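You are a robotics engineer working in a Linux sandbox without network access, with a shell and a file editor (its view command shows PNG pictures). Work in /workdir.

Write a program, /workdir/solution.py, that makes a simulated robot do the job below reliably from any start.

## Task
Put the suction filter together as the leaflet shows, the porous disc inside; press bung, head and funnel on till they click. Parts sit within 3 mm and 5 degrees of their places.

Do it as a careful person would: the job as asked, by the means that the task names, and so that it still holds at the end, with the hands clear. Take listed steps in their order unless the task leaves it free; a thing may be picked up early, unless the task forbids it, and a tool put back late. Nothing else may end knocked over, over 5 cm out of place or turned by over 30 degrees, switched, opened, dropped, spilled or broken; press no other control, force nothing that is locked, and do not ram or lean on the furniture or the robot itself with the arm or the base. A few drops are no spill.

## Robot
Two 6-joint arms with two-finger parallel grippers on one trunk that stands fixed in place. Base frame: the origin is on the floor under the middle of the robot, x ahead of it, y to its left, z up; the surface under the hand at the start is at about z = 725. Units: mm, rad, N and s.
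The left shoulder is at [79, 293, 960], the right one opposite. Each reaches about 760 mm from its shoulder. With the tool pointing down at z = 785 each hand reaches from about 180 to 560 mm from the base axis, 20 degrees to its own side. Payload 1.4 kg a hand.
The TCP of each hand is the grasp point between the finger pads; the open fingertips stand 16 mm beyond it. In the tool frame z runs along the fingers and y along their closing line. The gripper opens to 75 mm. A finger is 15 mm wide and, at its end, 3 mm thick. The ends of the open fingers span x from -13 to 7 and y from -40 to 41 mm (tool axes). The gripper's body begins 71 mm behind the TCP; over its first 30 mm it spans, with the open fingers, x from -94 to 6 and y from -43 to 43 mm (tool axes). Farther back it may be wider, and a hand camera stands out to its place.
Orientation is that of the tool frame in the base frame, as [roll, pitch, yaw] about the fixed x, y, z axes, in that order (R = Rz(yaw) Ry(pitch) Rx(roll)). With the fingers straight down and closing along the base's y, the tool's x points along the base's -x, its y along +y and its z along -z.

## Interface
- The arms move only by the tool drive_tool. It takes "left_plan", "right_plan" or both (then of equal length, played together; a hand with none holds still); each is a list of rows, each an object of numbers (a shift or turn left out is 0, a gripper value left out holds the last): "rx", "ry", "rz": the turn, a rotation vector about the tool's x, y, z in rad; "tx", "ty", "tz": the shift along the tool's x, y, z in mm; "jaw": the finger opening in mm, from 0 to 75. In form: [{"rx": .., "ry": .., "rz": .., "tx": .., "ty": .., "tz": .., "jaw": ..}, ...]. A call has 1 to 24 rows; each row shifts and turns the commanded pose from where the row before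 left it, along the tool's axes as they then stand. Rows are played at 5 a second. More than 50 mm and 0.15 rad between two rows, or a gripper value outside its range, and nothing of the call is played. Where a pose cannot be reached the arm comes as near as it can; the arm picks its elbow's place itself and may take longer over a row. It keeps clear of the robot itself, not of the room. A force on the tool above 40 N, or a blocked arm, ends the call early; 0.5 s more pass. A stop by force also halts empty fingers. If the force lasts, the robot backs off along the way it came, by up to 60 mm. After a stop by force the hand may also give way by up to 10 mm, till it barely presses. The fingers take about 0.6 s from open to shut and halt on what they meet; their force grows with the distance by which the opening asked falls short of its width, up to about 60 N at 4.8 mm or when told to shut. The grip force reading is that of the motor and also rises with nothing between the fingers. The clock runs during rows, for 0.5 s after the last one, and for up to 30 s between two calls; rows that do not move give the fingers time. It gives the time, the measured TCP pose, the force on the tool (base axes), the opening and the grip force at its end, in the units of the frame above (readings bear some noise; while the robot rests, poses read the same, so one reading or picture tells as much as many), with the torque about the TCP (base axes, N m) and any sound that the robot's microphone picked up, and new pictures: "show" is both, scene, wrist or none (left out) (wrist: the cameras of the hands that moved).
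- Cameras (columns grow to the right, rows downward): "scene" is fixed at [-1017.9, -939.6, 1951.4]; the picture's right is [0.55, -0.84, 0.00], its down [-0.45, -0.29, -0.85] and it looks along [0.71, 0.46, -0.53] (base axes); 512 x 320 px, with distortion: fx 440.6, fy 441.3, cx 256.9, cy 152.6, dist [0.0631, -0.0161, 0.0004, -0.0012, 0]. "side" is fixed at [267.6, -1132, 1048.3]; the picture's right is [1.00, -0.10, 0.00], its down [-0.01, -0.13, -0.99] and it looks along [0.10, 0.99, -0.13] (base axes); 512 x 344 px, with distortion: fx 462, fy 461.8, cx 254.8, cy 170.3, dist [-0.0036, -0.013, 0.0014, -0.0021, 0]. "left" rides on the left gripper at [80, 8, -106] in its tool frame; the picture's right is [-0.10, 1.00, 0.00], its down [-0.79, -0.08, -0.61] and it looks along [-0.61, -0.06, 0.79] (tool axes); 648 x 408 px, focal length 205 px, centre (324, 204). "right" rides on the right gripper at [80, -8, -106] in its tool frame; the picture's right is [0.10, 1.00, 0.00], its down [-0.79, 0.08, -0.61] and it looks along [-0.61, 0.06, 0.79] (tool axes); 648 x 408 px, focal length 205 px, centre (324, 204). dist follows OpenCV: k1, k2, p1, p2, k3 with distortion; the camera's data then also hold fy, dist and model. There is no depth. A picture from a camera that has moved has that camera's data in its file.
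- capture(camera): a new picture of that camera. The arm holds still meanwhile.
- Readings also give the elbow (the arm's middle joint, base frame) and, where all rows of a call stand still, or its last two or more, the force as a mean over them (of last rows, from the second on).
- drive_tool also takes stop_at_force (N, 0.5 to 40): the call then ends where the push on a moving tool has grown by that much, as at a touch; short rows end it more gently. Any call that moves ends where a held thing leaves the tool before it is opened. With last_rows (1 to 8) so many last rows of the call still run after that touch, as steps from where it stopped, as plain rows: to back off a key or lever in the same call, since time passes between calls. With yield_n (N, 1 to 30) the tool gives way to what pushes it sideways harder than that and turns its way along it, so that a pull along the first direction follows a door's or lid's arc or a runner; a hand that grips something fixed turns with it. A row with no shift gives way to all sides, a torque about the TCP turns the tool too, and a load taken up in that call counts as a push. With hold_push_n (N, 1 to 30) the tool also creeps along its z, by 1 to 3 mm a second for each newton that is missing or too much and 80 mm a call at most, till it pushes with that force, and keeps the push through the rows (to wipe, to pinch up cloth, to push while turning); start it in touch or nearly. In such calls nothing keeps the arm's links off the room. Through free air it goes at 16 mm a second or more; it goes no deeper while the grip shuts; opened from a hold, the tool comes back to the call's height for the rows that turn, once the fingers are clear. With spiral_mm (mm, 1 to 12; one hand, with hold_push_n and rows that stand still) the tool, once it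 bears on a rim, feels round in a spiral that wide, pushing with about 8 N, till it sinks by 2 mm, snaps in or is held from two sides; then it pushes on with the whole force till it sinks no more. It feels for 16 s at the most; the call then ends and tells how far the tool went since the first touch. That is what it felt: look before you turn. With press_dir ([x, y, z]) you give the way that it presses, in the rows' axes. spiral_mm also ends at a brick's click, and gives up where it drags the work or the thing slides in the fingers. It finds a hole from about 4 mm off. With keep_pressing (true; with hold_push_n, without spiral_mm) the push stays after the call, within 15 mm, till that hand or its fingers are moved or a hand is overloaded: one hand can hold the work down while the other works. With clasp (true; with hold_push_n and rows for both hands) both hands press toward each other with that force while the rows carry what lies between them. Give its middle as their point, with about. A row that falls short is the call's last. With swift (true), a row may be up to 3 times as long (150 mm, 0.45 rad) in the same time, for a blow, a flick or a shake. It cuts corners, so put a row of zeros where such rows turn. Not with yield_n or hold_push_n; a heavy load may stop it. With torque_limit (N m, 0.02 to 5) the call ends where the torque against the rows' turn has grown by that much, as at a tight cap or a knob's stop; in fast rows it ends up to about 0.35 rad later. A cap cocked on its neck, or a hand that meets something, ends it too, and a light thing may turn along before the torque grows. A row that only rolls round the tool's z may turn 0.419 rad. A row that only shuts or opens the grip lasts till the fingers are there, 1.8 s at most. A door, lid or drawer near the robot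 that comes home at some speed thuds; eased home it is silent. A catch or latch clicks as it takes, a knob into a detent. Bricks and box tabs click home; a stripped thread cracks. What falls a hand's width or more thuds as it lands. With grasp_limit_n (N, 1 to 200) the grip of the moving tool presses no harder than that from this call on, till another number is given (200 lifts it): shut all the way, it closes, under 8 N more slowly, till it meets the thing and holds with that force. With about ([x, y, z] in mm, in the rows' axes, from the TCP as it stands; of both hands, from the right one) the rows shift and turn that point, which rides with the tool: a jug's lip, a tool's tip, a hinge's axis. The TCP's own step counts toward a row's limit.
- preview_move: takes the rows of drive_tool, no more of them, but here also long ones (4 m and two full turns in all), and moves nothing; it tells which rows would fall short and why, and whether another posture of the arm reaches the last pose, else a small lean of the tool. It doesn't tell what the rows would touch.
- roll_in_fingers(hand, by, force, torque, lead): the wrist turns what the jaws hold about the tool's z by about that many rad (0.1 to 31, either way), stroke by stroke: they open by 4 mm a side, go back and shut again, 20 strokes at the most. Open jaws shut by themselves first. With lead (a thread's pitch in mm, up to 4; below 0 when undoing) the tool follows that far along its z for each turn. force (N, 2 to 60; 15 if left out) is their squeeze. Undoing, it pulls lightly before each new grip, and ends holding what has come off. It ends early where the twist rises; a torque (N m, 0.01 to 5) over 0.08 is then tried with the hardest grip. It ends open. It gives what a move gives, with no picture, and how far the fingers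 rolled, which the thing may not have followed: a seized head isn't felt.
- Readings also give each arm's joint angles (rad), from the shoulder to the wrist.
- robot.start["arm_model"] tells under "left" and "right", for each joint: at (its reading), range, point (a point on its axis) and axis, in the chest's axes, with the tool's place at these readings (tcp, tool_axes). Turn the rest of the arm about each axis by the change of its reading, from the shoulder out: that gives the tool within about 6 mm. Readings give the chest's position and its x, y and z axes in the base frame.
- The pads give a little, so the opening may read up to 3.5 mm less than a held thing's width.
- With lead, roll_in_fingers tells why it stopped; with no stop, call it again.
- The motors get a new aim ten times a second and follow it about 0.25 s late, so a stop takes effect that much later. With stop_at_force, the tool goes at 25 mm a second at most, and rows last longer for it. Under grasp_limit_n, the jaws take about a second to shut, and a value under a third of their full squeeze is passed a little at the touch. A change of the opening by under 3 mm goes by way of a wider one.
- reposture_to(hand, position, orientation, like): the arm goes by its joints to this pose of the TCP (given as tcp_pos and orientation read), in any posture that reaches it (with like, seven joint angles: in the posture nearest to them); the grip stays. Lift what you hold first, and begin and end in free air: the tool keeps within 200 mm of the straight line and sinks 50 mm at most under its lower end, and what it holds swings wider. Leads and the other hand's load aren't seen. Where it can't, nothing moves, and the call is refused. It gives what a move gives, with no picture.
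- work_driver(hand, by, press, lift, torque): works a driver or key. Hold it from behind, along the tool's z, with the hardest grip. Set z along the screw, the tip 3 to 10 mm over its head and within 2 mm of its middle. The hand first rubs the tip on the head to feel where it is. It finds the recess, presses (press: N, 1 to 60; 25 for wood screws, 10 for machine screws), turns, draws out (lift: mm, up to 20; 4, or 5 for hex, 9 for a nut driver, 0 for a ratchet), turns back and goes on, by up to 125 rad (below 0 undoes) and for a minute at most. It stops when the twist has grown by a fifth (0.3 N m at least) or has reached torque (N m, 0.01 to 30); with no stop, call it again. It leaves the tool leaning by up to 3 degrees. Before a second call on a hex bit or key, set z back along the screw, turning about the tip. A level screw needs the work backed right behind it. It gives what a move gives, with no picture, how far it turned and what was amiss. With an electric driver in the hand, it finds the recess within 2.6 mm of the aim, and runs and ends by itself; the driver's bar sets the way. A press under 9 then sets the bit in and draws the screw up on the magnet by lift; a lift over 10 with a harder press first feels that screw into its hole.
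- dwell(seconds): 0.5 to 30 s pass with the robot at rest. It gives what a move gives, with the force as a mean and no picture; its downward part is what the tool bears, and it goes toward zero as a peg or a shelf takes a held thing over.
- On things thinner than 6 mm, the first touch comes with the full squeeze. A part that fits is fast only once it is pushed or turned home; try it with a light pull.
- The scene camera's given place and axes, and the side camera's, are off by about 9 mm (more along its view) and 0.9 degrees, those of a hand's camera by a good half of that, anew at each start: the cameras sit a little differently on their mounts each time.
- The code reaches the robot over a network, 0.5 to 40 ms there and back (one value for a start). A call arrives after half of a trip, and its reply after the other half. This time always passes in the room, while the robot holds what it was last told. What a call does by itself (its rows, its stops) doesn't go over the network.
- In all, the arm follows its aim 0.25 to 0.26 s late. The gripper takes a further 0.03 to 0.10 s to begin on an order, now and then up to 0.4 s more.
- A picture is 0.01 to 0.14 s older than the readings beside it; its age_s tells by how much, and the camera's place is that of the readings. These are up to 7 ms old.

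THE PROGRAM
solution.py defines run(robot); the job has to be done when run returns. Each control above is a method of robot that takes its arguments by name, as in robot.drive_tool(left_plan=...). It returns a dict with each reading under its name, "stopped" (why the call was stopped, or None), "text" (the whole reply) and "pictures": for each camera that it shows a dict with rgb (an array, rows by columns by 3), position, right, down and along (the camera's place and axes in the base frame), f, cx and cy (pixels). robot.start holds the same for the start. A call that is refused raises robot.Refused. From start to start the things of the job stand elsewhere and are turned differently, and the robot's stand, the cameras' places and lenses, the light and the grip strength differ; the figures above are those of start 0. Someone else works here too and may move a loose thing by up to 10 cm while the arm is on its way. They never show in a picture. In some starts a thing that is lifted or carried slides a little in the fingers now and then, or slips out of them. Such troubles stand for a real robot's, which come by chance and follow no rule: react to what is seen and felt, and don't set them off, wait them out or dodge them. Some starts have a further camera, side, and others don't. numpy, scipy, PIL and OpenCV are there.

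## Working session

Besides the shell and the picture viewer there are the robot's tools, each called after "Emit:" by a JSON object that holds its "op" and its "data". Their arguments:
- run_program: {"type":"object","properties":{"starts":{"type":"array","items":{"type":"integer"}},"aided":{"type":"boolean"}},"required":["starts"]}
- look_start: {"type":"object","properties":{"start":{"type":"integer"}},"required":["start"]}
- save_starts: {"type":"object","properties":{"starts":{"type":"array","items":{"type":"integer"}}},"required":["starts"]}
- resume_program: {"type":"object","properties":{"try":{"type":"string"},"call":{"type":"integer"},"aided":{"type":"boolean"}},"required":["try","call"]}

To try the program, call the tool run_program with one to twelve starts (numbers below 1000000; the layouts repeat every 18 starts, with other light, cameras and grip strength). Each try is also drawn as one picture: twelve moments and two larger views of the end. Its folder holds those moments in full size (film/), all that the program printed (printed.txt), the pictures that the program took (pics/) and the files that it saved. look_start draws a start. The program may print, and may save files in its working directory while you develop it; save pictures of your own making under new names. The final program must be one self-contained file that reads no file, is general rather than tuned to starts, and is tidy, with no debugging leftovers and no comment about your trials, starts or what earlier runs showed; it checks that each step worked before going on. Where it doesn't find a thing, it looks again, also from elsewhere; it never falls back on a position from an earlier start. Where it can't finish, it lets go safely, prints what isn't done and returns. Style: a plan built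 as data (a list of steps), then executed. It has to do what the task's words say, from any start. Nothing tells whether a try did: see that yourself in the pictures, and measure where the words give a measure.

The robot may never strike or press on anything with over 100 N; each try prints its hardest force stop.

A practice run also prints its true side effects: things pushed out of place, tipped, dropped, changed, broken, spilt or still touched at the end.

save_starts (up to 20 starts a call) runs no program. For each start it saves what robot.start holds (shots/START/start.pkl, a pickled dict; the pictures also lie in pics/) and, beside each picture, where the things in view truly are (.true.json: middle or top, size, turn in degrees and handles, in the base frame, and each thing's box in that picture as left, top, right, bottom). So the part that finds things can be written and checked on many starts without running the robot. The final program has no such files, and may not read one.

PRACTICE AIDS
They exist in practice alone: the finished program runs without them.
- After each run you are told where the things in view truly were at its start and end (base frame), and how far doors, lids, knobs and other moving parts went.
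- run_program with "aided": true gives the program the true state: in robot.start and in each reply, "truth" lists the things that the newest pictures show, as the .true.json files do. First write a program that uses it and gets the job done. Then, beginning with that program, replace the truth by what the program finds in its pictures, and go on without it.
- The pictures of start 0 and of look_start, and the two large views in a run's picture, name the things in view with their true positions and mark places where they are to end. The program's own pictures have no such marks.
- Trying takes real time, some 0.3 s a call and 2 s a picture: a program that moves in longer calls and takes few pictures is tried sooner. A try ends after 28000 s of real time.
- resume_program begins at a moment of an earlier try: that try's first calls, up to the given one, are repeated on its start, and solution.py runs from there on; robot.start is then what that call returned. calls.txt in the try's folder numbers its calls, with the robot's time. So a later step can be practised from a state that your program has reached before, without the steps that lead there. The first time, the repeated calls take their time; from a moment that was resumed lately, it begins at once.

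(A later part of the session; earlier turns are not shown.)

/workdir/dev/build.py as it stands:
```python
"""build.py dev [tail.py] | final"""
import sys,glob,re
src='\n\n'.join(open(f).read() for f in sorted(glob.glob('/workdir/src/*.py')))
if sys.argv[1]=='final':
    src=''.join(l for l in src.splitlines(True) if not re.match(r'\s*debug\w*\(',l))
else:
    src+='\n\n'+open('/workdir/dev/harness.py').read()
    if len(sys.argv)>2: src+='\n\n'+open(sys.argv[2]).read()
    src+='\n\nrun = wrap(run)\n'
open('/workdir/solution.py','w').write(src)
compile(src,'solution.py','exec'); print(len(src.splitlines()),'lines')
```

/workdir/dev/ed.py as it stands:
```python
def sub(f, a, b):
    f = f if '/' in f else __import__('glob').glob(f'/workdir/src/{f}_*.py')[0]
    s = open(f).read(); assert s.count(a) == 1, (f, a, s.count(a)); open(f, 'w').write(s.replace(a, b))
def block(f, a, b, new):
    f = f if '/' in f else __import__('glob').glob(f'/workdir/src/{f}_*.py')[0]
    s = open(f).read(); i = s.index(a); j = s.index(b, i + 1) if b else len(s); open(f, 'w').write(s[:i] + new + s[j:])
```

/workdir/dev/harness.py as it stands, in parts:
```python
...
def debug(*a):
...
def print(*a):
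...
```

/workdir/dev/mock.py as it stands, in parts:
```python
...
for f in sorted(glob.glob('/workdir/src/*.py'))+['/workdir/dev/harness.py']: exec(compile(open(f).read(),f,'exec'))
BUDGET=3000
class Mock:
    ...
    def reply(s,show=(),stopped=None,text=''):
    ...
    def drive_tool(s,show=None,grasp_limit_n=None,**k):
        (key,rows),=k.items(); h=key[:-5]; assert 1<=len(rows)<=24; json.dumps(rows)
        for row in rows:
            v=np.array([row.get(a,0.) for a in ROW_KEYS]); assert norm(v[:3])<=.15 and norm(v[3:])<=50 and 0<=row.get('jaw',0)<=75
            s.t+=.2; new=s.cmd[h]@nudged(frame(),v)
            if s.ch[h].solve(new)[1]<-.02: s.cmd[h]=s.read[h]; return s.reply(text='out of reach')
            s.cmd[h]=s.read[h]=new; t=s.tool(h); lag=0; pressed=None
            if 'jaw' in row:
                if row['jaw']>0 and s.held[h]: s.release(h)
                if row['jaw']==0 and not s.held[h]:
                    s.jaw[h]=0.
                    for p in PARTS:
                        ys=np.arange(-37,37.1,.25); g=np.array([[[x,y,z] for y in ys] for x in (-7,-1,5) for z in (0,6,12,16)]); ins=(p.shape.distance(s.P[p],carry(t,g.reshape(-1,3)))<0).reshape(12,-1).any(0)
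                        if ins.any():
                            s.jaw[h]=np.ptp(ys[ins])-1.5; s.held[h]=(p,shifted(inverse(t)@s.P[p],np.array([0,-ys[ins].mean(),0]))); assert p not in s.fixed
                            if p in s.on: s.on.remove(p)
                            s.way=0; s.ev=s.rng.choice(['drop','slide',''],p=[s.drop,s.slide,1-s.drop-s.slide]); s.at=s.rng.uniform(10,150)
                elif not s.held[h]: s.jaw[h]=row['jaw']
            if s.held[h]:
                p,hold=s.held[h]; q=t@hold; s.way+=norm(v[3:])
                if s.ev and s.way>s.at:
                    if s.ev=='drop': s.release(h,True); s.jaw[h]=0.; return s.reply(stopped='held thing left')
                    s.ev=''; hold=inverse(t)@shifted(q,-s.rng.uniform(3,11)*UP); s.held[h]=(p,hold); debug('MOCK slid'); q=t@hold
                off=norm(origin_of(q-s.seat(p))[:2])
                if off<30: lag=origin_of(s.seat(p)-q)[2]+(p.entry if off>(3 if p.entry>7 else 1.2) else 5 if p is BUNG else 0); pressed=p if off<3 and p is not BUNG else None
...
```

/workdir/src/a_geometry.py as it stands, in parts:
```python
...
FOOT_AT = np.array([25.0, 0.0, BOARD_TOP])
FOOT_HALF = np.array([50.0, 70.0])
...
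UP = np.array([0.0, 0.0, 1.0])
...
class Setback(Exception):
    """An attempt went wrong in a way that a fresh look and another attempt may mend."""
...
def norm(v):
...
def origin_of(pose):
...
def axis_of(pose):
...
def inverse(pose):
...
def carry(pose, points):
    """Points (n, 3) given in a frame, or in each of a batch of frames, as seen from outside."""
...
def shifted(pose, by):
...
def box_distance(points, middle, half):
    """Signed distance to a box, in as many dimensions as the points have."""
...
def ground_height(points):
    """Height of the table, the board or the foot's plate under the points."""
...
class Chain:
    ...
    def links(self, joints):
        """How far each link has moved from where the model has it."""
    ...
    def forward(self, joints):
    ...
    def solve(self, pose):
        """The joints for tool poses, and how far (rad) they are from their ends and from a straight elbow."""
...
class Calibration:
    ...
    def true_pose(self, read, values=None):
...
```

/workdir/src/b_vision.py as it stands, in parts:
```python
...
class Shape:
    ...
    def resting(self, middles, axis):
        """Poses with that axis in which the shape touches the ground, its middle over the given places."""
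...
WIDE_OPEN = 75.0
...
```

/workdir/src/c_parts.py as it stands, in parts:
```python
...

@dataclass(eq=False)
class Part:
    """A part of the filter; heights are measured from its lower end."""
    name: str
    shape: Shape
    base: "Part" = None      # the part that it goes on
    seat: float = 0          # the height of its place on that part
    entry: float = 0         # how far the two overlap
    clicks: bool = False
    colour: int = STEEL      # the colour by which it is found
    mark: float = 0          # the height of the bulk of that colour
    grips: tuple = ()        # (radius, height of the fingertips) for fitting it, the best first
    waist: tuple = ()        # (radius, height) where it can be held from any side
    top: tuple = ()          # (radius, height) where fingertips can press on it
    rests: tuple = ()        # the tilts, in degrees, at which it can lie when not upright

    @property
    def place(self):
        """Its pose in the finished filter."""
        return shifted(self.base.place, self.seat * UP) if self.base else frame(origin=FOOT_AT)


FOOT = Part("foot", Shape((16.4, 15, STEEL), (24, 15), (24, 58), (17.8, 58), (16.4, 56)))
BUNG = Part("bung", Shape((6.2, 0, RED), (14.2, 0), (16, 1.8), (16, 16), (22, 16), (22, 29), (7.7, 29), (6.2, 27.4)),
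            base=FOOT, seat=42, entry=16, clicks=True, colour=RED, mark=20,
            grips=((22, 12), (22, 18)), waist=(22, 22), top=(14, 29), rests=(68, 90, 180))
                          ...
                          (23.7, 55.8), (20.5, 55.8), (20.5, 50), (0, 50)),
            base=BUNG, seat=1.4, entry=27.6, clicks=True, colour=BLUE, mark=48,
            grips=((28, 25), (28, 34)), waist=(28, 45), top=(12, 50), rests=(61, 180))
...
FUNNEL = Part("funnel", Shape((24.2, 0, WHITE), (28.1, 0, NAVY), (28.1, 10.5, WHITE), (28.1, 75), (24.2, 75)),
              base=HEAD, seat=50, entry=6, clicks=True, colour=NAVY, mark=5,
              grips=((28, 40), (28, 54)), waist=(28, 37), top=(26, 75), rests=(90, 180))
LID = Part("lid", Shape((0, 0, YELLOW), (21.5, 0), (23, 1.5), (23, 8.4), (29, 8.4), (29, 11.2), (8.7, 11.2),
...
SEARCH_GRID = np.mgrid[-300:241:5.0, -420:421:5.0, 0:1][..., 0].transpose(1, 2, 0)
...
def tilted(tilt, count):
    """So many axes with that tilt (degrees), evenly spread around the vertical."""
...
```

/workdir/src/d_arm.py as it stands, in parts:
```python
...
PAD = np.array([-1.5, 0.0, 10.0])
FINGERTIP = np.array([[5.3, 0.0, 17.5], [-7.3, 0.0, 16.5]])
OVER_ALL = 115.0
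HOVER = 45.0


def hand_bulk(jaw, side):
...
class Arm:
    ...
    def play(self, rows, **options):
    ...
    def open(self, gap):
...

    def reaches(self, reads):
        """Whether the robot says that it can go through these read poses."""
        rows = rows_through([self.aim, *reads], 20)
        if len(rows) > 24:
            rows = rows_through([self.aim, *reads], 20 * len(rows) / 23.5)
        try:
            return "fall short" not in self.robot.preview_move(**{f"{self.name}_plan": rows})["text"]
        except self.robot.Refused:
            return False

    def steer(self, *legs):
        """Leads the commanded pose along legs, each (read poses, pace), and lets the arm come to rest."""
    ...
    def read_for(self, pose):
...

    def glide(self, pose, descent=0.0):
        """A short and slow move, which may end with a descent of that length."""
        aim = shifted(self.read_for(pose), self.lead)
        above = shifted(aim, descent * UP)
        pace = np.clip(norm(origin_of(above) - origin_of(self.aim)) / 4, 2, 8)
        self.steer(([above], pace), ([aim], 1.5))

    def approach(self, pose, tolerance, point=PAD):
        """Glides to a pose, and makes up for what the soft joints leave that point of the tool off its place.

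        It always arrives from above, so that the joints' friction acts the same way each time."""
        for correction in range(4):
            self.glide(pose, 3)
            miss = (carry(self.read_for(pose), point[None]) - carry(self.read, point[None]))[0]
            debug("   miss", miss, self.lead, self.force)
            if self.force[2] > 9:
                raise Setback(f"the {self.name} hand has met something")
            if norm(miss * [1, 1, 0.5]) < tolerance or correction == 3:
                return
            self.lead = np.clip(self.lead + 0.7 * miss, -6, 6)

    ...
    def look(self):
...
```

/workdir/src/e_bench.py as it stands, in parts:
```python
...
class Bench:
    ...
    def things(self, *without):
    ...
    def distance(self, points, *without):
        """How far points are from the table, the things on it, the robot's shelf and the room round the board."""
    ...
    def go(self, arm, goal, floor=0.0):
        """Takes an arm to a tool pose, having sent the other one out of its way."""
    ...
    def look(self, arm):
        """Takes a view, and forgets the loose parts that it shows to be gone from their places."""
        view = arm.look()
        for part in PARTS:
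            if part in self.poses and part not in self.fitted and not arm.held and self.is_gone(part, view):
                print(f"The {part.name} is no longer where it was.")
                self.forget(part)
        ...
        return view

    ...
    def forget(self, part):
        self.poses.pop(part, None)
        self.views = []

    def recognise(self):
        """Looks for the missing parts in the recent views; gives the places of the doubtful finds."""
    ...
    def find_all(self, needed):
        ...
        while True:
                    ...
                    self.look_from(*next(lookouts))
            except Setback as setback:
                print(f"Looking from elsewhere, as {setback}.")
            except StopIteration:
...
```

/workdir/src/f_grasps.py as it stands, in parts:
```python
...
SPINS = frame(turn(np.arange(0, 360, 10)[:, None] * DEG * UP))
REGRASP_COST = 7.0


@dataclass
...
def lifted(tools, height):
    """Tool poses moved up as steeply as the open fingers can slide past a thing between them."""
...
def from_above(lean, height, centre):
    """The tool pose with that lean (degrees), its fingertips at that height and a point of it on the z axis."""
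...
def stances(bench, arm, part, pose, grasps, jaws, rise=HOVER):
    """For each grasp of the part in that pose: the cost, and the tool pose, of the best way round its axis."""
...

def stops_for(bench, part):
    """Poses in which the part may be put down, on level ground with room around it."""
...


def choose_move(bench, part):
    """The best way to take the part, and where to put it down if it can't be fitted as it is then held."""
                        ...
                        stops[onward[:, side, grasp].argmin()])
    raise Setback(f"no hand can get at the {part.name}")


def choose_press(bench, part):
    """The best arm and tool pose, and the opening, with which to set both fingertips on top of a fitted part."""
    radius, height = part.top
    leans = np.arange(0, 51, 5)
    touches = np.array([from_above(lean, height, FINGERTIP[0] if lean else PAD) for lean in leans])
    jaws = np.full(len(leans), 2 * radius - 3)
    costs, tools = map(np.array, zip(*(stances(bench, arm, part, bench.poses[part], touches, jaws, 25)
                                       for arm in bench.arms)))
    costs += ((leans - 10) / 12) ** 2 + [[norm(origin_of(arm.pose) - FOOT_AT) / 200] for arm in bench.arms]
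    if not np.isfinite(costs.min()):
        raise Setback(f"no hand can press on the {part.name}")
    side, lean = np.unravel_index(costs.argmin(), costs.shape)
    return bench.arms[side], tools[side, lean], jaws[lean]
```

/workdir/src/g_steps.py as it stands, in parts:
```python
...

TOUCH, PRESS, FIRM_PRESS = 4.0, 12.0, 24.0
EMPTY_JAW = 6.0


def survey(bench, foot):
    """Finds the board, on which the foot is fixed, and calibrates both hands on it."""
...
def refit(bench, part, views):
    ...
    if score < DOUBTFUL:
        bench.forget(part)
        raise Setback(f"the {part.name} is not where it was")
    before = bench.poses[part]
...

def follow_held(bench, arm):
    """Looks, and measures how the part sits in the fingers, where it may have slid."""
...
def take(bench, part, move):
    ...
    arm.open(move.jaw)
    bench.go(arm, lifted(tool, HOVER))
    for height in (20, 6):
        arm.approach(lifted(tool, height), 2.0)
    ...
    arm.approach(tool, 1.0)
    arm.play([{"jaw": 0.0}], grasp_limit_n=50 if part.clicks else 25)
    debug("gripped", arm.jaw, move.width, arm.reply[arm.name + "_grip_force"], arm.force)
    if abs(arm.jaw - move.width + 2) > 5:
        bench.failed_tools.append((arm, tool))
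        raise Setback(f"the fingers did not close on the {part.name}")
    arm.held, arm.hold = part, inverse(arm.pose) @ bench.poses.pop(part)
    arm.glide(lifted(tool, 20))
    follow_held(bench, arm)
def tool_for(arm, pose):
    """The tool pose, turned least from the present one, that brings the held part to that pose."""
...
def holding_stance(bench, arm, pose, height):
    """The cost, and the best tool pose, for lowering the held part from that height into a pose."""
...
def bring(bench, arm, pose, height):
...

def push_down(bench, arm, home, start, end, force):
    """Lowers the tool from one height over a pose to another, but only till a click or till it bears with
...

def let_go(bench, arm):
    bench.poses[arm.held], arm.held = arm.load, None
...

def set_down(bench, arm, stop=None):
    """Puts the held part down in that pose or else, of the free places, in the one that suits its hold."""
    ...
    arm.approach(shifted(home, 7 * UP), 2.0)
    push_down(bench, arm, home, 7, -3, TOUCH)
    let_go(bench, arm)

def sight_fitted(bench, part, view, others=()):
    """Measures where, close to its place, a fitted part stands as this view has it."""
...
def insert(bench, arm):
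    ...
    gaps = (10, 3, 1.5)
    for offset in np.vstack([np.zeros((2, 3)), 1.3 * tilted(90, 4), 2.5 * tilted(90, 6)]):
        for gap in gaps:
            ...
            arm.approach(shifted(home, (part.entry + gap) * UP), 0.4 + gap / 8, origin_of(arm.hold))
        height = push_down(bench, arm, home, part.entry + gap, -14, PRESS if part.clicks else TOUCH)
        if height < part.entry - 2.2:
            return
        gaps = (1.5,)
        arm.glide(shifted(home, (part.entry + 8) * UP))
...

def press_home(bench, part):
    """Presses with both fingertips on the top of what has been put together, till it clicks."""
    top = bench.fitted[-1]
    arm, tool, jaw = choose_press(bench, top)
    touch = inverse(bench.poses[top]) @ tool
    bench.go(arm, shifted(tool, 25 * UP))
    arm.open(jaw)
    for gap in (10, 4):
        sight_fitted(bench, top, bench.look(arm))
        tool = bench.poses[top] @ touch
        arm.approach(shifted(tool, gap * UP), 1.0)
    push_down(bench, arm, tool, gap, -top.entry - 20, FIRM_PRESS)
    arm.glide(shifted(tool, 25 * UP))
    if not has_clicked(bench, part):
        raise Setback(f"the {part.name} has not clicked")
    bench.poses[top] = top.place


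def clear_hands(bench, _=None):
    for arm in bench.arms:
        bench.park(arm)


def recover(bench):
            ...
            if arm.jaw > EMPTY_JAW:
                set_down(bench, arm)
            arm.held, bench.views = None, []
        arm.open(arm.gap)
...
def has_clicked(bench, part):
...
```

```bash
cd /workdir && PYTHONPATH=dev python - <<'E'
from ed import *
sub('d','''HOVER = 45.0
''','''HOVER = 45.0
WRIST_STIFFNESS = 14000.0
''')
block('d','    def glide(','    def approach(','''    def braced(self, read, bearing):
        """The read pose with the wrist's soft joints turned so that it bears straight down with that force."""
        joints = self.chain.solve(read)[0]
        turned = self.calibration.true_pose(self.chain.forward(joints + 1e-3 * np.eye(4, 6, 3)))
        heights = carry(turned, PAD[None])[:, 0, 2]
        joints[3:] -= bearing * (heights[:3] - heights[3]) / 1e-3 / WRIST_STIFFNESS
        return self.chain.forward(np.clip(joints, *self.chain.limits.T))

    def glide(self, pose, descent=0.0, bearing=0.0):
        """A short and slow move, which may end with a descent of that length or bear on something."""
        aim = self.braced(shifted(self.read_for(pose), self.lead), bearing)
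        above = shifted(aim, descent * UP)
        pace = np.clip(norm(origin_of(above) - origin_of(self.aim)) / 4, 2, 8)
        self.steer(([above], pace), ([aim], 1.5))

''')
sub('d','''    def reaches(self''','''    def grip(self, width, force):
        """Shuts the fingers; tells whether they hold something of that width."""
        self.play([{"jaw": 0.0}], grasp_limit_n=force)
        debug("gripped", self.jaw, width, self.reply[self.name + "_grip_force"], self.force)
        return abs(self.jaw - width + 2) < 5

    def reaches(self''')
sub('g','''    arm.play([{"jaw": 0.0}], grasp_limit_n=50 if part.clicks else 25)
    debug("gripped", arm.jaw, move.width, arm.reply[arm.name + "_grip_force"], arm.force)
    if abs(arm.jaw - move.width + 2) > 5:
''','''    if not arm.grip(move.width, FIRM_GRIP if part.clicks else LIGHT_GRIP):
''')
sub('g','''TOUCH, PRESS, FIRM_PRESS = 4.0, 12.0, 24.0
''','''LIGHT_GRIP, FIRM_GRIP = 25.0, 50.0
''')
block('g','def push_down(','def let_go(','''def push_down(bench, arm, home, start, force, rim=np.inf):
    """Lowers the tool from a height over a pose till it bears with that force or a press has brought all the
    clicks; above the rim a touch ends it. Gives the height that it has got to, and leaves it barely pressing."""
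    clicks = sum(part.clicks for part in [*bench.fitted, arm.held] if part) if force > TOUCH else np.inf
    idle, bearing = np.clip(arm.force[2], 0, 1.5), 0.0
    height = reached = start
    while reached > -5 and height > reached - 30 and bench.clicks < clicks:
        height -= 5 if 8 < height < start - 7 and bearing < TOUCH else 2
        arm.glide(shifted(home, height * UP), bearing=bearing * (bearing > 2.2))
        bearing, read = arm.force[2] - idle, origin_of(arm.pose - home)[2]
        reached = read + GIVE * bearing
        debug("  push", round(height, 1), origin_of(arm.pose - home), arm.force, arm.reply[arm.name + "_ft_torque"])
        if bearing + min(read - height, bearing) > 1.7 * (force if reached < rim else TOUCH):
            break
    if bearing > 2.2:
        arm.glide(shifted(home, max(reached - 1, height) * UP))
    debug("pushed", round(reached, 1), "eased", origin_of(arm.pose - home), arm.force, bench.clicks)
    return reached


''')
sub('d','''WRIST_STIFFNESS = 14000.0
''','''WRIST_STIFFNESS = 14000.0  # N mm for a radian
GIVE = 0.13                # mm for a newton by which the tool stays above its reading
''')
sub('g','push_down(bench, arm, home, 7, -3, TOUCH)','push_down(bench, arm, home, 7, TOUCH)')
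sub('g','''        height = push_down(bench, arm, home, part.entry + gap, -14, PRESS if part.clicks else TOUCH)
        if height < part.entry - 2.2:
            return
''','''        rim = max(0.6 * part.entry, part.entry - 5)
        if push_down(bench, arm, home, part.entry + gap, part.push, rim) < rim:
            return
''')
block('g','def press_home(','def clear_hands(','''def press_home(bench, part):
    """Presses on what has been put together till it clicks: on its top or, where that is a thin rim, gripping it."""
    top = bench.fitted[-1]
    arm, tool, jaw = choose_press(bench, top)
    touch = inverse(bench.poses[top]) @ tool
    bench.go(arm, shifted(tool, PRESS_HOVER * UP))
    arm.open(jaw)
    for gap in (10, 4) if top.top else (25, 4):
        sight_fitted(bench, top, bench.look(arm))
        tool = bench.poses[top] @ touch
        arm.approach(shifted(tool, gap * UP), 1.0)
    if top.top or arm.grip(2 * top.shape.radius, FIRM_GRIP):
        proud = origin_of(bench.poses[top] - top.place)[2]
        push_down(bench, arm, shifted(tool, -proud * UP), proud + gap, FIRM_PRESS)
    arm.open(jaw)
    arm.glide(shifted(tool, PRESS_HOVER * UP))
    if not has_clicked(bench, part):
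        raise Setback(f"the {part.name} has not clicked")
    bench.poses[top] = top.place


''')
block('f','def choose_press(',None,'''def choose_press(bench, part):
    """The best arm and tool pose, and the opening, with which to press on a fitted part."""
    radius, height = part.top or part.grips[-1]
    leans = np.arange(0, 51, 5)
    touches = np.array([from_above(lean, height, FINGERTIP[0] if lean and part.top else PAD) for lean in leans])
    jaws = np.full(len(leans), 2 * radius - 3 if part.top else WIDE_OPEN)
    costs, tools = map(np.array, zip(*(stances(bench, arm, part, bench.poses[part], touches, jaws, PRESS_HOVER)
                                       for arm in bench.arms)))
    costs += ((leans - 10) / 12) ** 2 + [[norm(origin_of(arm.pose) - FOOT_AT) / 200] for arm in bench.arms]
    if not np.isfinite(costs.min()):
        raise Setback(f"no hand can press on the {part.name}")
    side, lean = np.unravel_index(costs.argmin(), costs.shape)
    return bench.arms[side], tools[side, lean], jaws[lean]
''')
sub('f','REGRASP_COST = 7.0\n','REGRASP_COST = 7.0\nPRESS_HOVER = 32.0\n')
sub('c','''@dataclass(eq=False)
class Part:''','''TOUCH, PRESS, FIRM_PRESS = 4.0, 12.0, 24.0


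@dataclass(eq=False)
class Part:''')
sub('c','''    clicks: bool = False
''','''    push: float = TOUCH      # how hard it is pushed in while held; a part that takes more than a touch clicks
''')
sub('c','''    @property
    def place(self):''','''    @property
    def clicks(self):
        return self.push > TOUCH

    @property
    def place(self):''')
sub('c','entry=16, clicks=True','entry=16, push=PRESS')
sub('c','entry=27.6, clicks=True','entry=27.6, push=FIRM_PRESS')
sub('c','entry=6, clicks=True','entry=6, push=PRESS')
sub('c',' top=(26, 75),','')
sub('/workdir/dev/mock.py',"assert p not in s.fixed\n                            if p in s.on: s.on.remove(p)","\n                            if p in s.on: s.on.remove(p)")
E
python dev/build.py dev && time python dev/mock.py '[13,16]'
```

```text
1686 lines
== 13
Could not put the bung into the foot this time: the bung does not go in.
Could not put the bung into the foot this time: the bung does not go in.
Could not put the bung into the foot this time: the bung does not go in.
Could not put the bung into the foot this time: the bung does not go in.
Could not put the bung into the foot this time: the bung does not go in.
Could not put the bung into the foot this time: the bung does not go in.
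Could not put the bung into the foot this time: the bung does not go in.
Could not put the bung into the foot this time: the bung does not go in.
Could not put the bung into the foot this time: the bung does not go in.
Could not put the bung into the foot this time: the bung does not go in.
Could not put the bung into the foot this time: the bung does not go in.
Could not put the bung into the foot this time: the bung does not go in.
Could not put the bung into the foot this time: the bung does not go in.
Could not put the bung into the foot this time: the bung does not go in.
Not done: put the bung into the foot; press the bung on till it clicks; put the head into the bung; press the head on till it clicks; lay the disc into the head; put the funnel on the head; press the funnel on till it clicks; put the lid on the funnel.
  on ['foot'] 1 hits 0 calls 2416 t 3785 cpu 108
== 16
Could not put the bung into the foot this time: the bung does not go in.
Could not put the bung into the foot this time: the bung does not go in.
Could not put the bung into the foot this time: the bung does not go in.
Could not put the bung into the foot this time: the bung does not go in.
Could not put the bung into the foot this time: the bung does not go in.
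Could not put the bung into the foot this time: the bung does not go in.
Could not put the bung into the foot this time: the bung does not go in.
Could not put the bung into the foot this time: the bung does not go in.
Could not put the bung into the foot this time: the bung does not go in.
Could not put the bung into the foot this time: the bung does not go in.
Could not put the bung into the foot this time: the bung does not go in.
Could not put the bung into the foot this time: the bung does not go in.
Could not put the bung into the foot this time: the bung does not go in.
Could not put the bung into the foot this time: the bung does not go in.
Not done: put the bung into the foot; press the bung on till it clicks; put the head into the bung; press the head on till it clicks; lay the disc into the head; put the funnel on the head; press the funnel on till it clicks; put the lid on the funnel.
  on ['foot'] 1 hits 0 calls 2276 t 3646 cpu 99
real	3m27.768s
user	3m24.460s
sys	0m2.354s
```

```bash
cd /workdir && grep -m12 'push' /tmp/m13/out.txt
```

```text
[37 58s]   push 15.5 [ 0.03  0.04 15.5 ] [0. 0. 0.] [0, 0, 0]
[38 59s]   push 13.5 [ 0.03  0.04 13.5 ] [0. 0. 0.] [0, 0, 0]
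[39 61s]   push 11.5 [ 0.03  0.04 11.5 ] [0. 0. 0.] [0, 0, 0]
[40 62s]   push 9.5 [0.03 0.04 9.5 ] [0. 0. 0.] [0, 0, 0]
[41 64s]   push 4.5 [0.03 0.04 4.73] [0.   0.   0.39] [0, 0, 0]
[42 65s]   push 2.5 [0.04 0.04 4.37] [0.   0.   3.21] [0, 0, 0]
[43 67s]   push 0.5 [-2.81  2.34 12.88] [ 0.    0.   22.91] [0, 0, 0]
[44 69s] pushed 15.9 eased [ 0.03  0.04 14.86] [0. 0. 0.] 0
[48 76s]   push 15.5 [ 0.03  0.04 15.5 ] [0. 0. 0.] [0, 0, 0]
[49 77s]   push 13.5 [ 0.03  0.04 13.5 ] [0. 0. 0.] [0, 0, 0]
[50 79s]   push 11.5 [ 0.03  0.04 11.5 ] [0. 0. 0.] [0, 0, 0]
[51 80s]   push 9.5 [0.03 0.04 9.5 ] [0. 0. 0.] [0, 0, 0]
```

```bash
cd /workdir && PYTHONPATH=dev python - <<'E'
from ed import *
sub('/workdir/dev/mock.py',"s.cmd[h]=s.read[h]=new; t=s.tool(h)","""s.cmd[h]=new
            if s.F[h]>0:
                c=s.ch[h]; w=lambda p:carry(c.links(c.solve(p)[0])[2],c.points[3:4])[0]; new=shifted(s.free,w(new)-w(s.free))
            s.free=s.read[h]=new; t=s.tool(h)""")
sub('/workdir/dev/mock.py',"BUDGET=3000","BUDGET=1000")
E
time python dev/mock.py '[13,16]'
```

```text
== 13
The suction filter is put together.
  on ['foot', 'bung', 'head', 'disc', 'funnel', 'lid'] 4 hits 0 calls 206 t 304 cpu 23
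== 16
The suction filter is put together.
  on ['foot', 'bung', 'head', 'disc', 'funnel', 'lid'] 4 hits 0 calls 202 t 301 cpu 22
real	0m46.291s
user	0m45.448s
sys	0m0.812s
```

```bash
cd /workdir && PYTHONPATH=dev python - <<'E'
from ed import *
block('f','def stops_for(','def choose_move(','''def free_spots(bench, part):
    """Places where the part may be put down, on level ground with room around it."""
    spots = SEARCH_GRID[::3, ::3].reshape(-1, 3)
    around = spots[:, None] + 32 * tilted(90, 8)
    spots = spots[np.ptp(ground_height(around), axis=1) == 0]
    room = np.min([shape.distance(pose, spots + 25 * UP) for shape, pose in bench.things(part)], 0)
    room = np.minimum(room, box_distance(spots[:, :2], FOOT_AT[:2], FOOT_HALF) + 15)
    merit = np.minimum(room, 90) - norm((carry(bench.board, spots) - [370, 0, 0]) * [0.35, 0.15, 0])
    merit[room < 55] = -np.inf
    for _ in range(3):
        spot = spots[merit.argmax()]
        yield spot
        merit[norm(spots - spot) < 130] = -np.inf


def stops_for(bench, part):
    """Poses in which the part may be put down."""
    return [part.shape.resting(spot, axis) for spot in free_spots(bench, part)
            for tilt in (0,) + part.rests if tilt <= 90 for axis in tilted(tilt, 6)]


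''')
block('g','def set_down(','def sight_fitted(','''def set_down(bench, arm, stop):
    bring(bench, arm, stop, 25)
    follow_held(bench, arm)
    home = tool_for(arm, stop)
    arm.approach(shifted(home, 7 * UP), 2.0)
    push_down(bench, arm, home, 7, TOUCH)
    let_go(bench, arm)


def put_aside(bench, arm):
    """Feels the held part down onto a free place, as it can rest or else as it is held, and lets it go."""
    part = arm.held
    for stops in stops_for(bench, part), [part.shape.resting(spot, axis_of(arm.load)) for spot in free_spots(bench, part)]:
        cost, tool = min((holding_stance(bench, arm, stop, 35) for stop in stops), key=lambda each: each[0])
        if np.isfinite(cost):
            bench.go(arm, tool)
            push_down(bench, arm, shifted(tool, -35 * UP), 35, TOUCH)
            let_go(bench, arm)
            bench.forget(part)
            return
    raise Setback(f"there is no place to put the {part.name} down")


''')
sub('g','''                set_down(bench, arm)
''','''                put_aside(bench, arm)
''')
sub('g','''    bench.go(arm, lifted(tool, HOVER))
    for height''','''    bench.failed_tools.append((arm, tool))
    bench.go(arm, lifted(tool, HOVER))
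    for height''')
sub('g','''        bench.failed_tools.append((arm, tool))
        raise Setback(f"the fingers did not close on the {part.name}")
''','''        raise Setback(f"the fingers did not close on the {part.name}")
    bench.failed_tools.pop()
''')
sub('g','except Setback as setback:\n            print(f"Could not','except (Setback, robot.Refused) as setback:\n            print(f"Could not')
sub('e','''        """Takes a view, and forgets the loose parts that it shows to be gone from their places."""''','''        """Takes a view, and forgets the loose parts, or the last fitted, that it shows to be gone."""''')
sub('e','part not in self.fitted and not arm.held','part not in self.fitted[:-1] and not arm.held')
sub('e','''        self.poses.pop(part, None)
        self.views = []
''','''        self.poses.pop(part, None)
        self.fitted = [other for other in self.fitted if other is not part]
        self.views = []
''')
sub('f','''    raise Setback(f"no hand can get at the {part.name}")''','''    bench.forget(part)
    raise Setback(f"no hand can get at the {part.name}")''')
sub('g','np.vstack([np.zeros((2, 3)), 1.3 * tilted(90, 4), 2.5 * tilted(90, 6)])','np.vstack([np.zeros((2, 3)), 1.3 * tilted(90, 4), 2.5 * tilted(90, 5)])')
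E
python dev/build.py dev
```

```text
1703 lines
```

Emit:
{"op": "run_program", "data": {"starts": [16,5], "aided": true}}

```text
start 16: the program crashed; ended at 571 s after 381 calls; force stops 0; side effects: none; picture: runs/019_start16/film.png
truly, at the start (base frame, mm): porous disc middle [396.0, 94.0, 735.0], turned 117.0 degrees; funnel lid middle [389.0, -87.0, 739.0], turned -175.0 degrees; rubber bung middle [464.0, -86.0, 747.0], turned 9.0 degrees; filter head middle [377.0, -304.0, 753.0], turned 161.0 degrees; filter funnel middle [560.0, 134.0, 770.0], turned 47.0 degrees; filter set board middle [530.0, -60.0, 743.0], turned -90.0 degrees; suction foot middle [557.0, -60.0, 762.0], turned -90.0 degrees
truly, at the end (base frame, mm): porous disc middle [556.0, -60.0, 832.0], turned 127.0 degrees; funnel lid middle [389.0, -87.0, 739.0], turned -175.0 degrees; rubber bung middle [555.0, -60.0, 790.0], turned 19.0 degrees; filter head middle [556.0, -60.0, 804.0], turned 162.0 degrees; filter funnel middle [556.0, -60.0, 864.0], turned 28.0 degrees; filter set board middle [530.0, -60.0, 743.0], turned -90.0 degrees; suction foot middle [557.0, -60.0, 762.0], turned -90.0 degrees
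The disc is no longer where it was.
Could not lay the disc into the head this time: no hand can get at the disc.
Could not lay the disc into the head this time: no hand can get at the disc.
Could not lay the disc into the head this time: no hand can get at the disc.
Could not lay the disc into the head this time: no hand can get at the disc.
Could not lay the disc into the head this time: no hand can get at the disc.
Could not lay the disc into the head this time: no hand can get at the disc.
Could not lay the disc into the head this time: the disc is nowhere to be seen.
Could not lay the disc into the head this time: the disc is nowhere to be seen.
Traceback (most recent call last):
  File "solution.py", line 1696, in g
    try: f(LOG['rec'])
         ~^^^^^^^^^^^^
  File "solution.py", line 1646, in run
    recover(bench)
    ~~~~~~~^^^^^^^
  File "solution.py", line 1598, in recover
    arm.open(arm.gap)
    ~~~~~~~~^^^^^^^^^
  File "solution.py", line 905, in open
    self.play([{"jaw": float(min(self.jaw + 7, gap))}, {"jaw": float(gap)}])
    ~~~~~~~~~^^^^^^^^^^^^^^^^^^^^^^^^^^^^^^^^^^^^^^^^^^^^^^^^^^^^^^^^^^^^^^^
  File "solution.py", line 897, in play
    self.note(self.robot.drive_tool(**{f"{self.name}_plan": rows[first:first + 24]}, **options))
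              ~~~~~~~~~~~~~~~~~~~~~^^^^^^^^^^^^^^^^^^^^^^^^^^^^^^^^^^^^^^^^^^^^^^^^^^^^^^^^^^^^
  File "solution.py", line 1690, in f
    if LOG['n'] > BUDGET: raise RuntimeError('call budget')
                          ^^^^^^^^^^^^^^^^^^^^^^^^^^^^^^^^^
RuntimeError: call budget

start 5: the program crashed; ended at 610 s after 381 calls; force stops 0; side effects: none; picture: runs/019_start5/film.png
truly, at the start (base frame, mm): porous disc middle [406.0, 99.0, 739.0], turned 175.0 degrees; funnel lid middle [387.0, -61.0, 747.0], turned 180.0 degrees; rubber bung middle [623.0, 268.0, 744.0], turned -80.0 degrees; filter head middle [551.0, -162.0, 761.0], turned 34.0 degrees; filter funnel middle [412.0, 250.0, 770.0], turned -13.0 degrees; folded teal t-shirt middle [474.0, -519.0, 754.0], turned -89.0 degrees; folded teal t-shirt middle [491.0, -514.0, 734.0], turned -91.0 degrees; suction foot middle [507.0, 40.0, 762.0], turned -90.0 degrees; filter set board middle [480.0, 40.0, 743.0], turned -90.0 degrees
truly, at the end (base frame, mm): porous disc middle [406.0, 99.0, 739.0], turned 175.0 degrees; funnel lid middle [387.0, -61.0, 747.0], turned 180.0 degrees; rubber bung middle [623.0, 268.0, 744.0], turned -80.0 degrees; filter head middle [551.0, -162.0, 761.0], turned 34.0 degrees; filter funnel middle [412.0, 250.0, 770.0], turned -13.0 degrees; folded teal t-shirt middle [474.0, -519.0, 754.0], turned -89.0 degrees; folded teal t-shirt middle [491.0, -514.0, 734.0], turned -91.0 degrees; suction foot middle [507.0, 40.0, 762.0], turned -90.0 degrees; filter set board middle [480.0, 40.0, 743.0], turned -90.0 degrees
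Could not put the bung into the foot this time: the bung is nowhere to be seen.
Could not put the bung into the foot this time: the bung is nowhere to be seen.
Could not put the bung into the foot this time: the bung is nowhere to be seen.
Could not put the bung into the foot this time: the bung is nowhere to be seen.
Could not put the bung into the foot this time: the bung is nowhere to be seen.
Traceback (most recent call last):
  File "solution.py", line 1696, in g
    try: f(LOG['rec'])
         ~^^^^^^^^^^^^
  File "solution.py", line 1647, in run
    (clear_hands if giving_up else step.action)(bench, step.part)
    ~~~~~~~~~~~~~~~~~~~~~~~~~~~~~~~~~~~~~~~~~~~^^^^^^^^^^^^^^^^^^
  File "solution.py", line 1540, in fit_part
    bench.find_all(part)
    ~~~~~~~~~~~~~~^^^^^^
  File "solution.py", line 1179, in find_all
    self.look_from(*next(lookouts))
    ~~~~~~~~~~~~~~^^^^^^^^^^^^^^^^^
  File "solution.py", line 1124, in look_from
    self.go(arm, pose, OVER_ALL)
    ~~~~~~~^^^^^^^^^^^^^^^^^^^^^
  File "solution.py", line 1093, in go
    self.park(other)
    ~~~~~~~~~^^^^^^^
  File "solution.py", line 1104, in park
    arm.travel(self.route(arm, self.rest_of(arm), OVER_ALL))
    ~~~~~~~~~~^^^^^^^^^^^^^^^^^^^^^^^^^^^^^^^^^^^^^^^^^^^^^^
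  File "solution.py", line 934, in travel
    self.steer((reads, 20 if self.held else 35))
    ~~~~~~~~~~^^^^^^^^^^^^^^^^^^^^^^^^^^^^^^^^^^
  File "solution.py", line 929, in steer
    self.play(rows + [STILL] * 2)
    ~~~~~~~~~^^^^^^^^^^^^^^^^^^^^
  File "solution.py", line 897, in play
    self.note(self.robot.drive_tool(**{f"{self.name}_plan": rows[first:first + 24]}, **options))
              ~~~~~~~~~~~~~~~~~~~~~^^^^^^^^^^^^^^^^^^^^^^^^^^^^^^^^^^^^^^^^^^^^^^^^^^^^^^^^^^^^
  File "solution.py", line 1690, in f
    if LOG['n'] > BUDGET: raise RuntimeError('call budget')
                          ^^^^^^^^^^^^^^^^^^^^^^^^^^^^^^^^^
RuntimeError: call budget
```

```bash
cd /workdir && grep -v '\]    \|check\|route\|refit\|held [01]' runs/019_start16/out.txt | cut -c1-130 | grep -v 'detected\|found' | awk '/STEP put the head/{f=1} f{print} /PRINT/{exit}'; head -60 runs/019_start5/out.txt | cut -c1-130 | tail -52
```

```text
[71 122s] STEP put the head into the bung 1
[71 122s] move head 1 lean 30.0 grasp 12 costs 1.6 5.2 6.9 direct [16.16  6.87]
[87 148s] gripped 54.2 56 49.0 [-0.84  0.15  0.37]
[89 151s] held head [-155.31 -245.17   47.01] tilt 0.5 [-0.2   0.45] true [-153. -244.   46.] tilt 0 @89
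[92 158s] held head [ 22.7    1.7  127.81] tilt 0.3 [ 0.14 -0.24] true [ 23.   1. 127.] tilt 0 @92
[92 158s] base bung [25.31  0.74 64.91] tilt 0.0 [ 0. -0.] true [25.  0. 65.] tilt 0 @92
[95 163s] held head [ 25.14   2.22 117.43] tilt 0.4 [ 0.27 -0.25] true [ 26.   2. 116.] tilt 0 @95
[95 163s] base bung [25.34  0.18 64.96] tilt 0.0 [-0. -0.] true [25.  0. 65.] tilt 0 @95
[99 170s] held head [ 25.34   0.73 110.3 ] tilt 0.6 [ 0.56 -0.08] true [ 26.   1. 109.] tilt 0 @99
[99 170s] base bung [25.49  0.02 64.97] tilt 0.0 [ 0. -0.] true [25.  0. 65.] tilt 0 @99
[104 180s]   push 27.1 [ 0.21  0.67 27.9 ] [-1.14 -0.33  0.32] [0.01, 0.0, -0.01]
[105 181s]   push 25.1 [ 0.11  0.87 26.19] [-1.09 -0.64  0.83] [-0.01, 0.04, 0.0]
[106 182s]   push 23.1 [ 0.42  0.25 24.78] [-2.99 -1.23  2.83] [0.05, 0.02, 0.01]
[107 184s]   push 21.1 [ 0.33 -0.47 22.05] [-0.12  0.27  2.49] [-0.01, 0.06, -0.06]
[108 185s]   push 16.1 [ 0.04  0.12 17.91] [-0.45 -0.06  2.29] [-0.02, 0.05, 0.0]
[109 187s]   push 11.1 [-0.15 -0.1  14.5 ] [-1.54 -0.48  4.46] [-0.02, 0.04, -0.01]
[110 189s]   push 6.1 [-0.55  0.17  9.19] [-1.74 -0.7   6.63] [-0.02, 0.02, 0.03]
[111 191s]   push 4.1 [-0.23 -0.15  7.75] [0.   0.42 9.03] [0.07, -0.04, 0.0]
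[112 193s]   push 2.1 [-0.84 -0.45  6.52] [0.56 0.38 9.3 ] [-0.01, 0.02, -0.02]
[113 194s]   push 0.1 [-0.42 -0.56  5.4 ] [-5.18 -2.49  8.87] [0.02, -0.09, 0.01]
[114 196s]   push -1.9 [-0.83 -0.7   0.96] [0.36 0.67 8.12] [0.03, 0.01, 0.03]
[115 197s]   push -3.9 [-0.83 -0.17  0.73] [-4.6  -1.98  6.56] [0.05, -0.05, 0.01]
[116 199s] TEXT heard: snap
[116 199s]   push -5.9 [-0.83  0.03 -0.09] [-5.94 -2.89  8.85] [0.0, -0.05, 0.05]
[117 201s] pushed 1.0 eased [0.06 0.63 0.61] [-6.59 -2.48  1.56] 2
[120 205s] placed 0.74 [ 0.37 -0.33  0.6 ] head [25.86 -0.31 80.37] tilt 0.5 [ 0.51 -0.04] true [26.  0. 80.] tilt 1 @120
[120 205s] STEP lay the disc into the head 1
[120 205s] move disc 1 lean 35.0 grasp 13 costs 3.3 6.1 9.4 direct [11.96  9.41]
[134 227s] gripped 38.5 40 21.4 [-0.67 -0.15  1.32]
[136 230s] held disc [-135.08  157.38   26.49] tilt 14.2 [-13.98  -1.51] true [-133.  156.   26.] tilt 13 @136
[139 236s] held disc [ 25.19  -2.91 135.43] tilt 0.3 [-0.08  0.26] true [ 26.  -3. 135.] tilt 1 @139
[139 236s] base head [25.92  0.95 79.88] tilt 0.0 [ 0. -0.] true [26.  0. 80.] tilt 1 @139
[143 244s] held disc [ 25.38   0.33 121.38] tilt 0.4 [0.18 0.37] true [ 26.   0. 121.] tilt 1 @143
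[143 244s] base head [25.82  1.27 79.9 ] tilt 0.0 [0. 0.] true [26.  0. 80.] tilt 1 @143
[148 252s] held disc [ 26.54   1.74 117.  ] tilt 0.3 [0.15 0.28] true [ 27.   1. 116.] tilt 1 @148
[148 252s] base head [25.94  1.11 79.9 ] tilt 0.0 [0. 0.] true [26.  0. 80.] tilt 1 @148
[150 256s]   push 5.5 [ 0.07 -0.33  5.87] [-0.5   0.03  1.08] [-0.04, 0.02, 0.0]
[151 257s]   push 3.5 [-0.33 -0.13  4.78] [ 0.13 -0.05  1.22] [-0.03, 0.01, 0.0]
[152 258s]   push 1.5 [-0.11 -0.45  2.04] [-2.81 -1.36  2.45] [0.03, 0.07, 0.01]
[153 260s]   push -0.5 [-0.02  0.05  1.35] [-0.71 -0.82  6.19] [-0.05, 0.07, 0.03]
[154 261s] pushed 2.0 eased [-0.02  0.56  1.64] [-2.69 -1.86  4.94] 2
[157 266s] placed 0.66 [-0.38  0.47 -0.13] disc [ 25.56   1.59 107.47] tilt 0.5 [-0.49 -0.17] true [ 26.   1. 107.] tilt 0 @157
[157 266s] STEP put the funnel on the head 1
[157 266s] move funnel 0 lean 45.0 grasp 15 costs 1.8 7.9 9.7 direct [ 9.66 13.84]
[172 290s] gripped 54.9 56 48.5 [-1.76  0.56  0.93]
[174 294s] held funnel [ 28.96 194.38  60.17] tilt 0.6 [ 0.52 -0.18] true [ 29. 195.  60.] tilt 0 @174
[177 299s] held funnel [ 26.4    5.16 166.98] tilt 0.8 [ 0.33 -0.73] true [ 28.   6. 166.] tilt 1 @177
[177 299s] base head [25.86 -0.97 79.62] tilt 0.0 [ 0. -0.] true [26.  0. 79.] tilt 0 @177
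[180 305s] held funnel [ 25.84  -0.63 155.37] tilt 0.6 [ 0.33 -0.52] true [ 27.   0. 154.] tilt 0 @180
[180 305s] base head [25.8  -1.18 79.77] tilt 0.0 [ 0. -0.] true [26.  0. 79.] tilt 0 @180
[183 310s] held funnel [ 26.01  -1.16 148.12] tilt 0.5 [ 0.22 -0.45] true [ 28.  -1. 147.] tilt 0 @183
[183 310s] base head [25.81 -0.98 79.86] tilt 0.0 [ 0. -0.] true [26.  0. 79.] tilt 0 @183
[188 319s]   push 5.5 [ 0.01 -0.49  5.41] [ 0.29 -0.07  1.39] [0.07, 0.07, -0.02]
[189 320s]   push 3.5 [0.02 0.4  4.41] [0.37 0.11 7.81] [0.26, 0.33, -0.01]
[190 322s] pushed 5.4 eased [-0.09  0.4   4.52] [-2.23  2.44  4.3 ] 2
[192 325s] held funnel [ 27.37  -2.26 149.18] tilt 0.2 [-0.07 -0.17] true [ 29.  -2. 148.] tilt 0 @192
[192 325s] base head [25.79 -0.67 79.88] tilt 0.0 [ 0. -0.] true [26.  0. 79.] tilt 0 @192
[197 334s]   push 5.5 [-0.24 -0.17  4.9 ] [-1.19  0.94  0.06] [0.04, 0.03, 0.02]
[198 335s]   push 3.5 [-0.91  0.36  1.83] [ 1.36 -0.82  0.24] [0.07, 0.02, -0.03]
[199 337s]   push 1.5 [-0.81  0.26  1.62] [ 1.45 -0.71  0.45] [0.0, 0.04, 0.0]
[200 338s]   push -0.5 [-0.59 -0.03  0.51] [ 0.84 -0.28  2.  ] [0.01, 0.04, -0.03]
[201 339s] TEXT heard: snap, pop
[201 339s]   push -2.5 [-0.85 -0.12 -1.01] [0.57 0.42 6.37] [0.14, 0.17, -0.02]
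[202 341s] TEXT heard: snap
[202 341s]   push -4.5 [-1.28  1.18 -1.96] [-1.39  1.1   3.4 ] [-0.03, -0.03, -0.01]
[203 344s] TEXT heard: pop
[203 344s] pushed -1.5 eased [-0.78  0.57 -0.79] [-2.64  2.13  1.5 ] 2
[204 345s] TEXT heard: snap
[206 348s] PRINT The disc is no longer where it was.
[12 23s]    bung 0.46 [149.49 228.15  15.72] [0.31 0.15 0.94] 0.41
[12 23s]    bung 0.44 [144.55 228.24  18.31] [-0.11  0.11  0.99] 0.31
[12 23s]    bung 0.42 [148.37 228.41  16.74] [0.3  0.15 0.94] 0.42
[12 23s]    bung 0.5 [147.87 227.74  18.02] [0.74 0.54 0.41] 0.42
[12 23s]    bung 0.49 [146.84 232.18  18.92] [ 0.36 -0.86  0.36] 0.36
[12 23s]    bung 0.47 [144.31 228.3   19.42] [0.88 0.14 0.45] 0.39
[12 23s]    bung 0.52 [147.25 224.53  20.15] [-0.01  1.    0.07] 0.33
[12 23s]    bung 0.46 [142.93 227.88  22.94] [ 0.93  0.2  -0.29] 0.37
[12 23s]    bung 0.46 [148.37 225.79  21.18] [ 0.27  0.89 -0.37] 0.41
[12 23s]    bung 0.41 [151.72 228.02  19.56] [-0.2   0.36 -0.91] 0.42
[12 23s]    bung 0.03 [162.12 257.45  12.44] [ 0.31 -0.34 -0.89] 0.19
[12 23s]    bung 0.0 [17.  -8.  64.5] [0. 0. 1.] 0.0
[12 23s]    bung 0.0 [20.51 -8.   64.07] [0.24 0.   0.97] 0.0
[12 23s]    bung 0.0 [17.   -4.49 64.07] [0.   0.24 0.97] 0.0
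[12 23s] detected bung 0.42
[12 23s]    lid 0.82 [ -93.83 -101.05   22.84] [-0.01  0.01  1.  ] 0.84
[12 23s]    lid 0.63 [ -93.83 -101.05   22.88] [-0.01  0.01  1.  ] 0.84
[12 23s]    lid 0.61 [ -93.84 -101.06   22.89] [-0.01  0.01  1.  ] 0.84
[12 23s]    lid 0.39 [ -96.19 -104.23   22.2 ] [-0.15  0.58 -0.8 ] 0.34
[12 23s]    lid 0.39 [ -95.75 -103.47   22.44] [ 0.05  0.6  -0.8 ] 0.32
[12 23s]    lid 0.37 [ -96.44 -104.27   22.44] [-0.15  0.58 -0.8 ] 0.34
[12 23s]    lid 0.39 [ -93.71 -101.02   14.67] [ 0.   -0.01 -1.  ] 0.65
[12 23s]    lid 0.1 [-100.35 -120.23   25.31] [-0.19 -0.19 -0.96] 0.17
[12 23s] detected lid 0.84
[12 23s] found lid [ -93.83 -101.05   22.84] tilt 0.7 [-0.3   0.66] true [ -93. -101.   22.] tilt 0 @12
[12 23s]    head 0.64 [  70.95 -202.06   36.65] [-0.01 -0.    1.  ] 0.7
[12 23s]    head 0.57 [  68.31 -200.07   39.29] [ 0.07 -0.17  0.98] 0.58
[12 23s]    head 0.56 [  70.95 -202.04   36.65] [-0.01 -0.01  1.  ] 0.7
[12 23s]    head 0.4 [  98.41 -191.54   25.96] [-0.79 -0.3   0.54] 0.35
[12 23s]    head 0.39 [  97.38 -189.42   27.62] [-0.77 -0.41  0.49] 0.37
[12 23s]    head 0.38 [ 101.55 -196.66   22.65] [-0.78  0.18  0.6 ] 0.34
[12 23s]    head 0.24 [  93.2  -210.89   34.9 ] [ 0.09 -0.05 -0.99] 0.24
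[12 23s]    head 0.21 [ 101.7  -252.21   41.26] [ 0.02 -0.01 -1.  ] 0.28
[12 23s]    head 0.17 [ 117.11 -186.96   37.96] [-0.07 -0.02 -1.  ] 0.16
[12 23s] detected head 0.7
[12 23s] found head [  70.95 -202.04   36.65] tilt 0.4 [-0.31 -0.31] true [  71. -202.   36.] tilt 0 @12
[12 23s]    funnel 0.81 [-69.21 209.73  46.65] [-0. -0.  1.] 0.87
[12 23s]    funnel 0.71 [-69.53 209.73  46.56] [-0.02 -0.    1.  ] 0.86
[12 23s]    funnel 0.59 [-69.24 209.71  46.71] [-0. -0.  1.] 0.88
[12 23s]    funnel 0.48 [-3.95 28.62 43.77] [ 0.14  0.98 -0.14] 0.37
[12 23s]    funnel 0.44 [52.39 21.11 49.45] [-0.67 -0.74  0.03] 0.35
[12 23s]    funnel 0.44 [-5.83 -6.94 47.13] [-0.03 -1.    0.05] 0.42
[12 23s]    funnel 0.38 [ 6.35 42.2  59.29] [-0.1  -0.04 -0.99] 0.3
[12 23s]    funnel 0.34 [  4.6  -39.68  59.86] [-0.   -0.03 -1.  ] 0.3
[12 23s]    funnel 0.33 [ 214.35 -125.99   38.98] [-0.07 -0.07 -1.  ] 0.24
[12 23s] detected funnel 0.88
[12 23s] found funnel [-69.24 209.71  46.71] tilt 0.3 [-0.02 -0.26] true [-68. 210.  45.] tilt 0 @12
[12 23s]    disc 0.81 [-74.95  58.73  15.35] [-0.04  0.02  1.  ] 0.82
[12 23s]    disc 0.79 [-74.95  58.73  15.35] [-0.04  0.02  1.  ] 0.82
[12 23s]    disc 0.79 [-74.92  58.71  15.26] [-0.04  0.02  1.  ] 0.82
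[12 23s] detected disc 0.82
[12 23s] found disc [-74.95  58.73  15.35] tilt 2.4 [-2.08  1.26] true [-74.  59.  14.] tilt 0 @12
```

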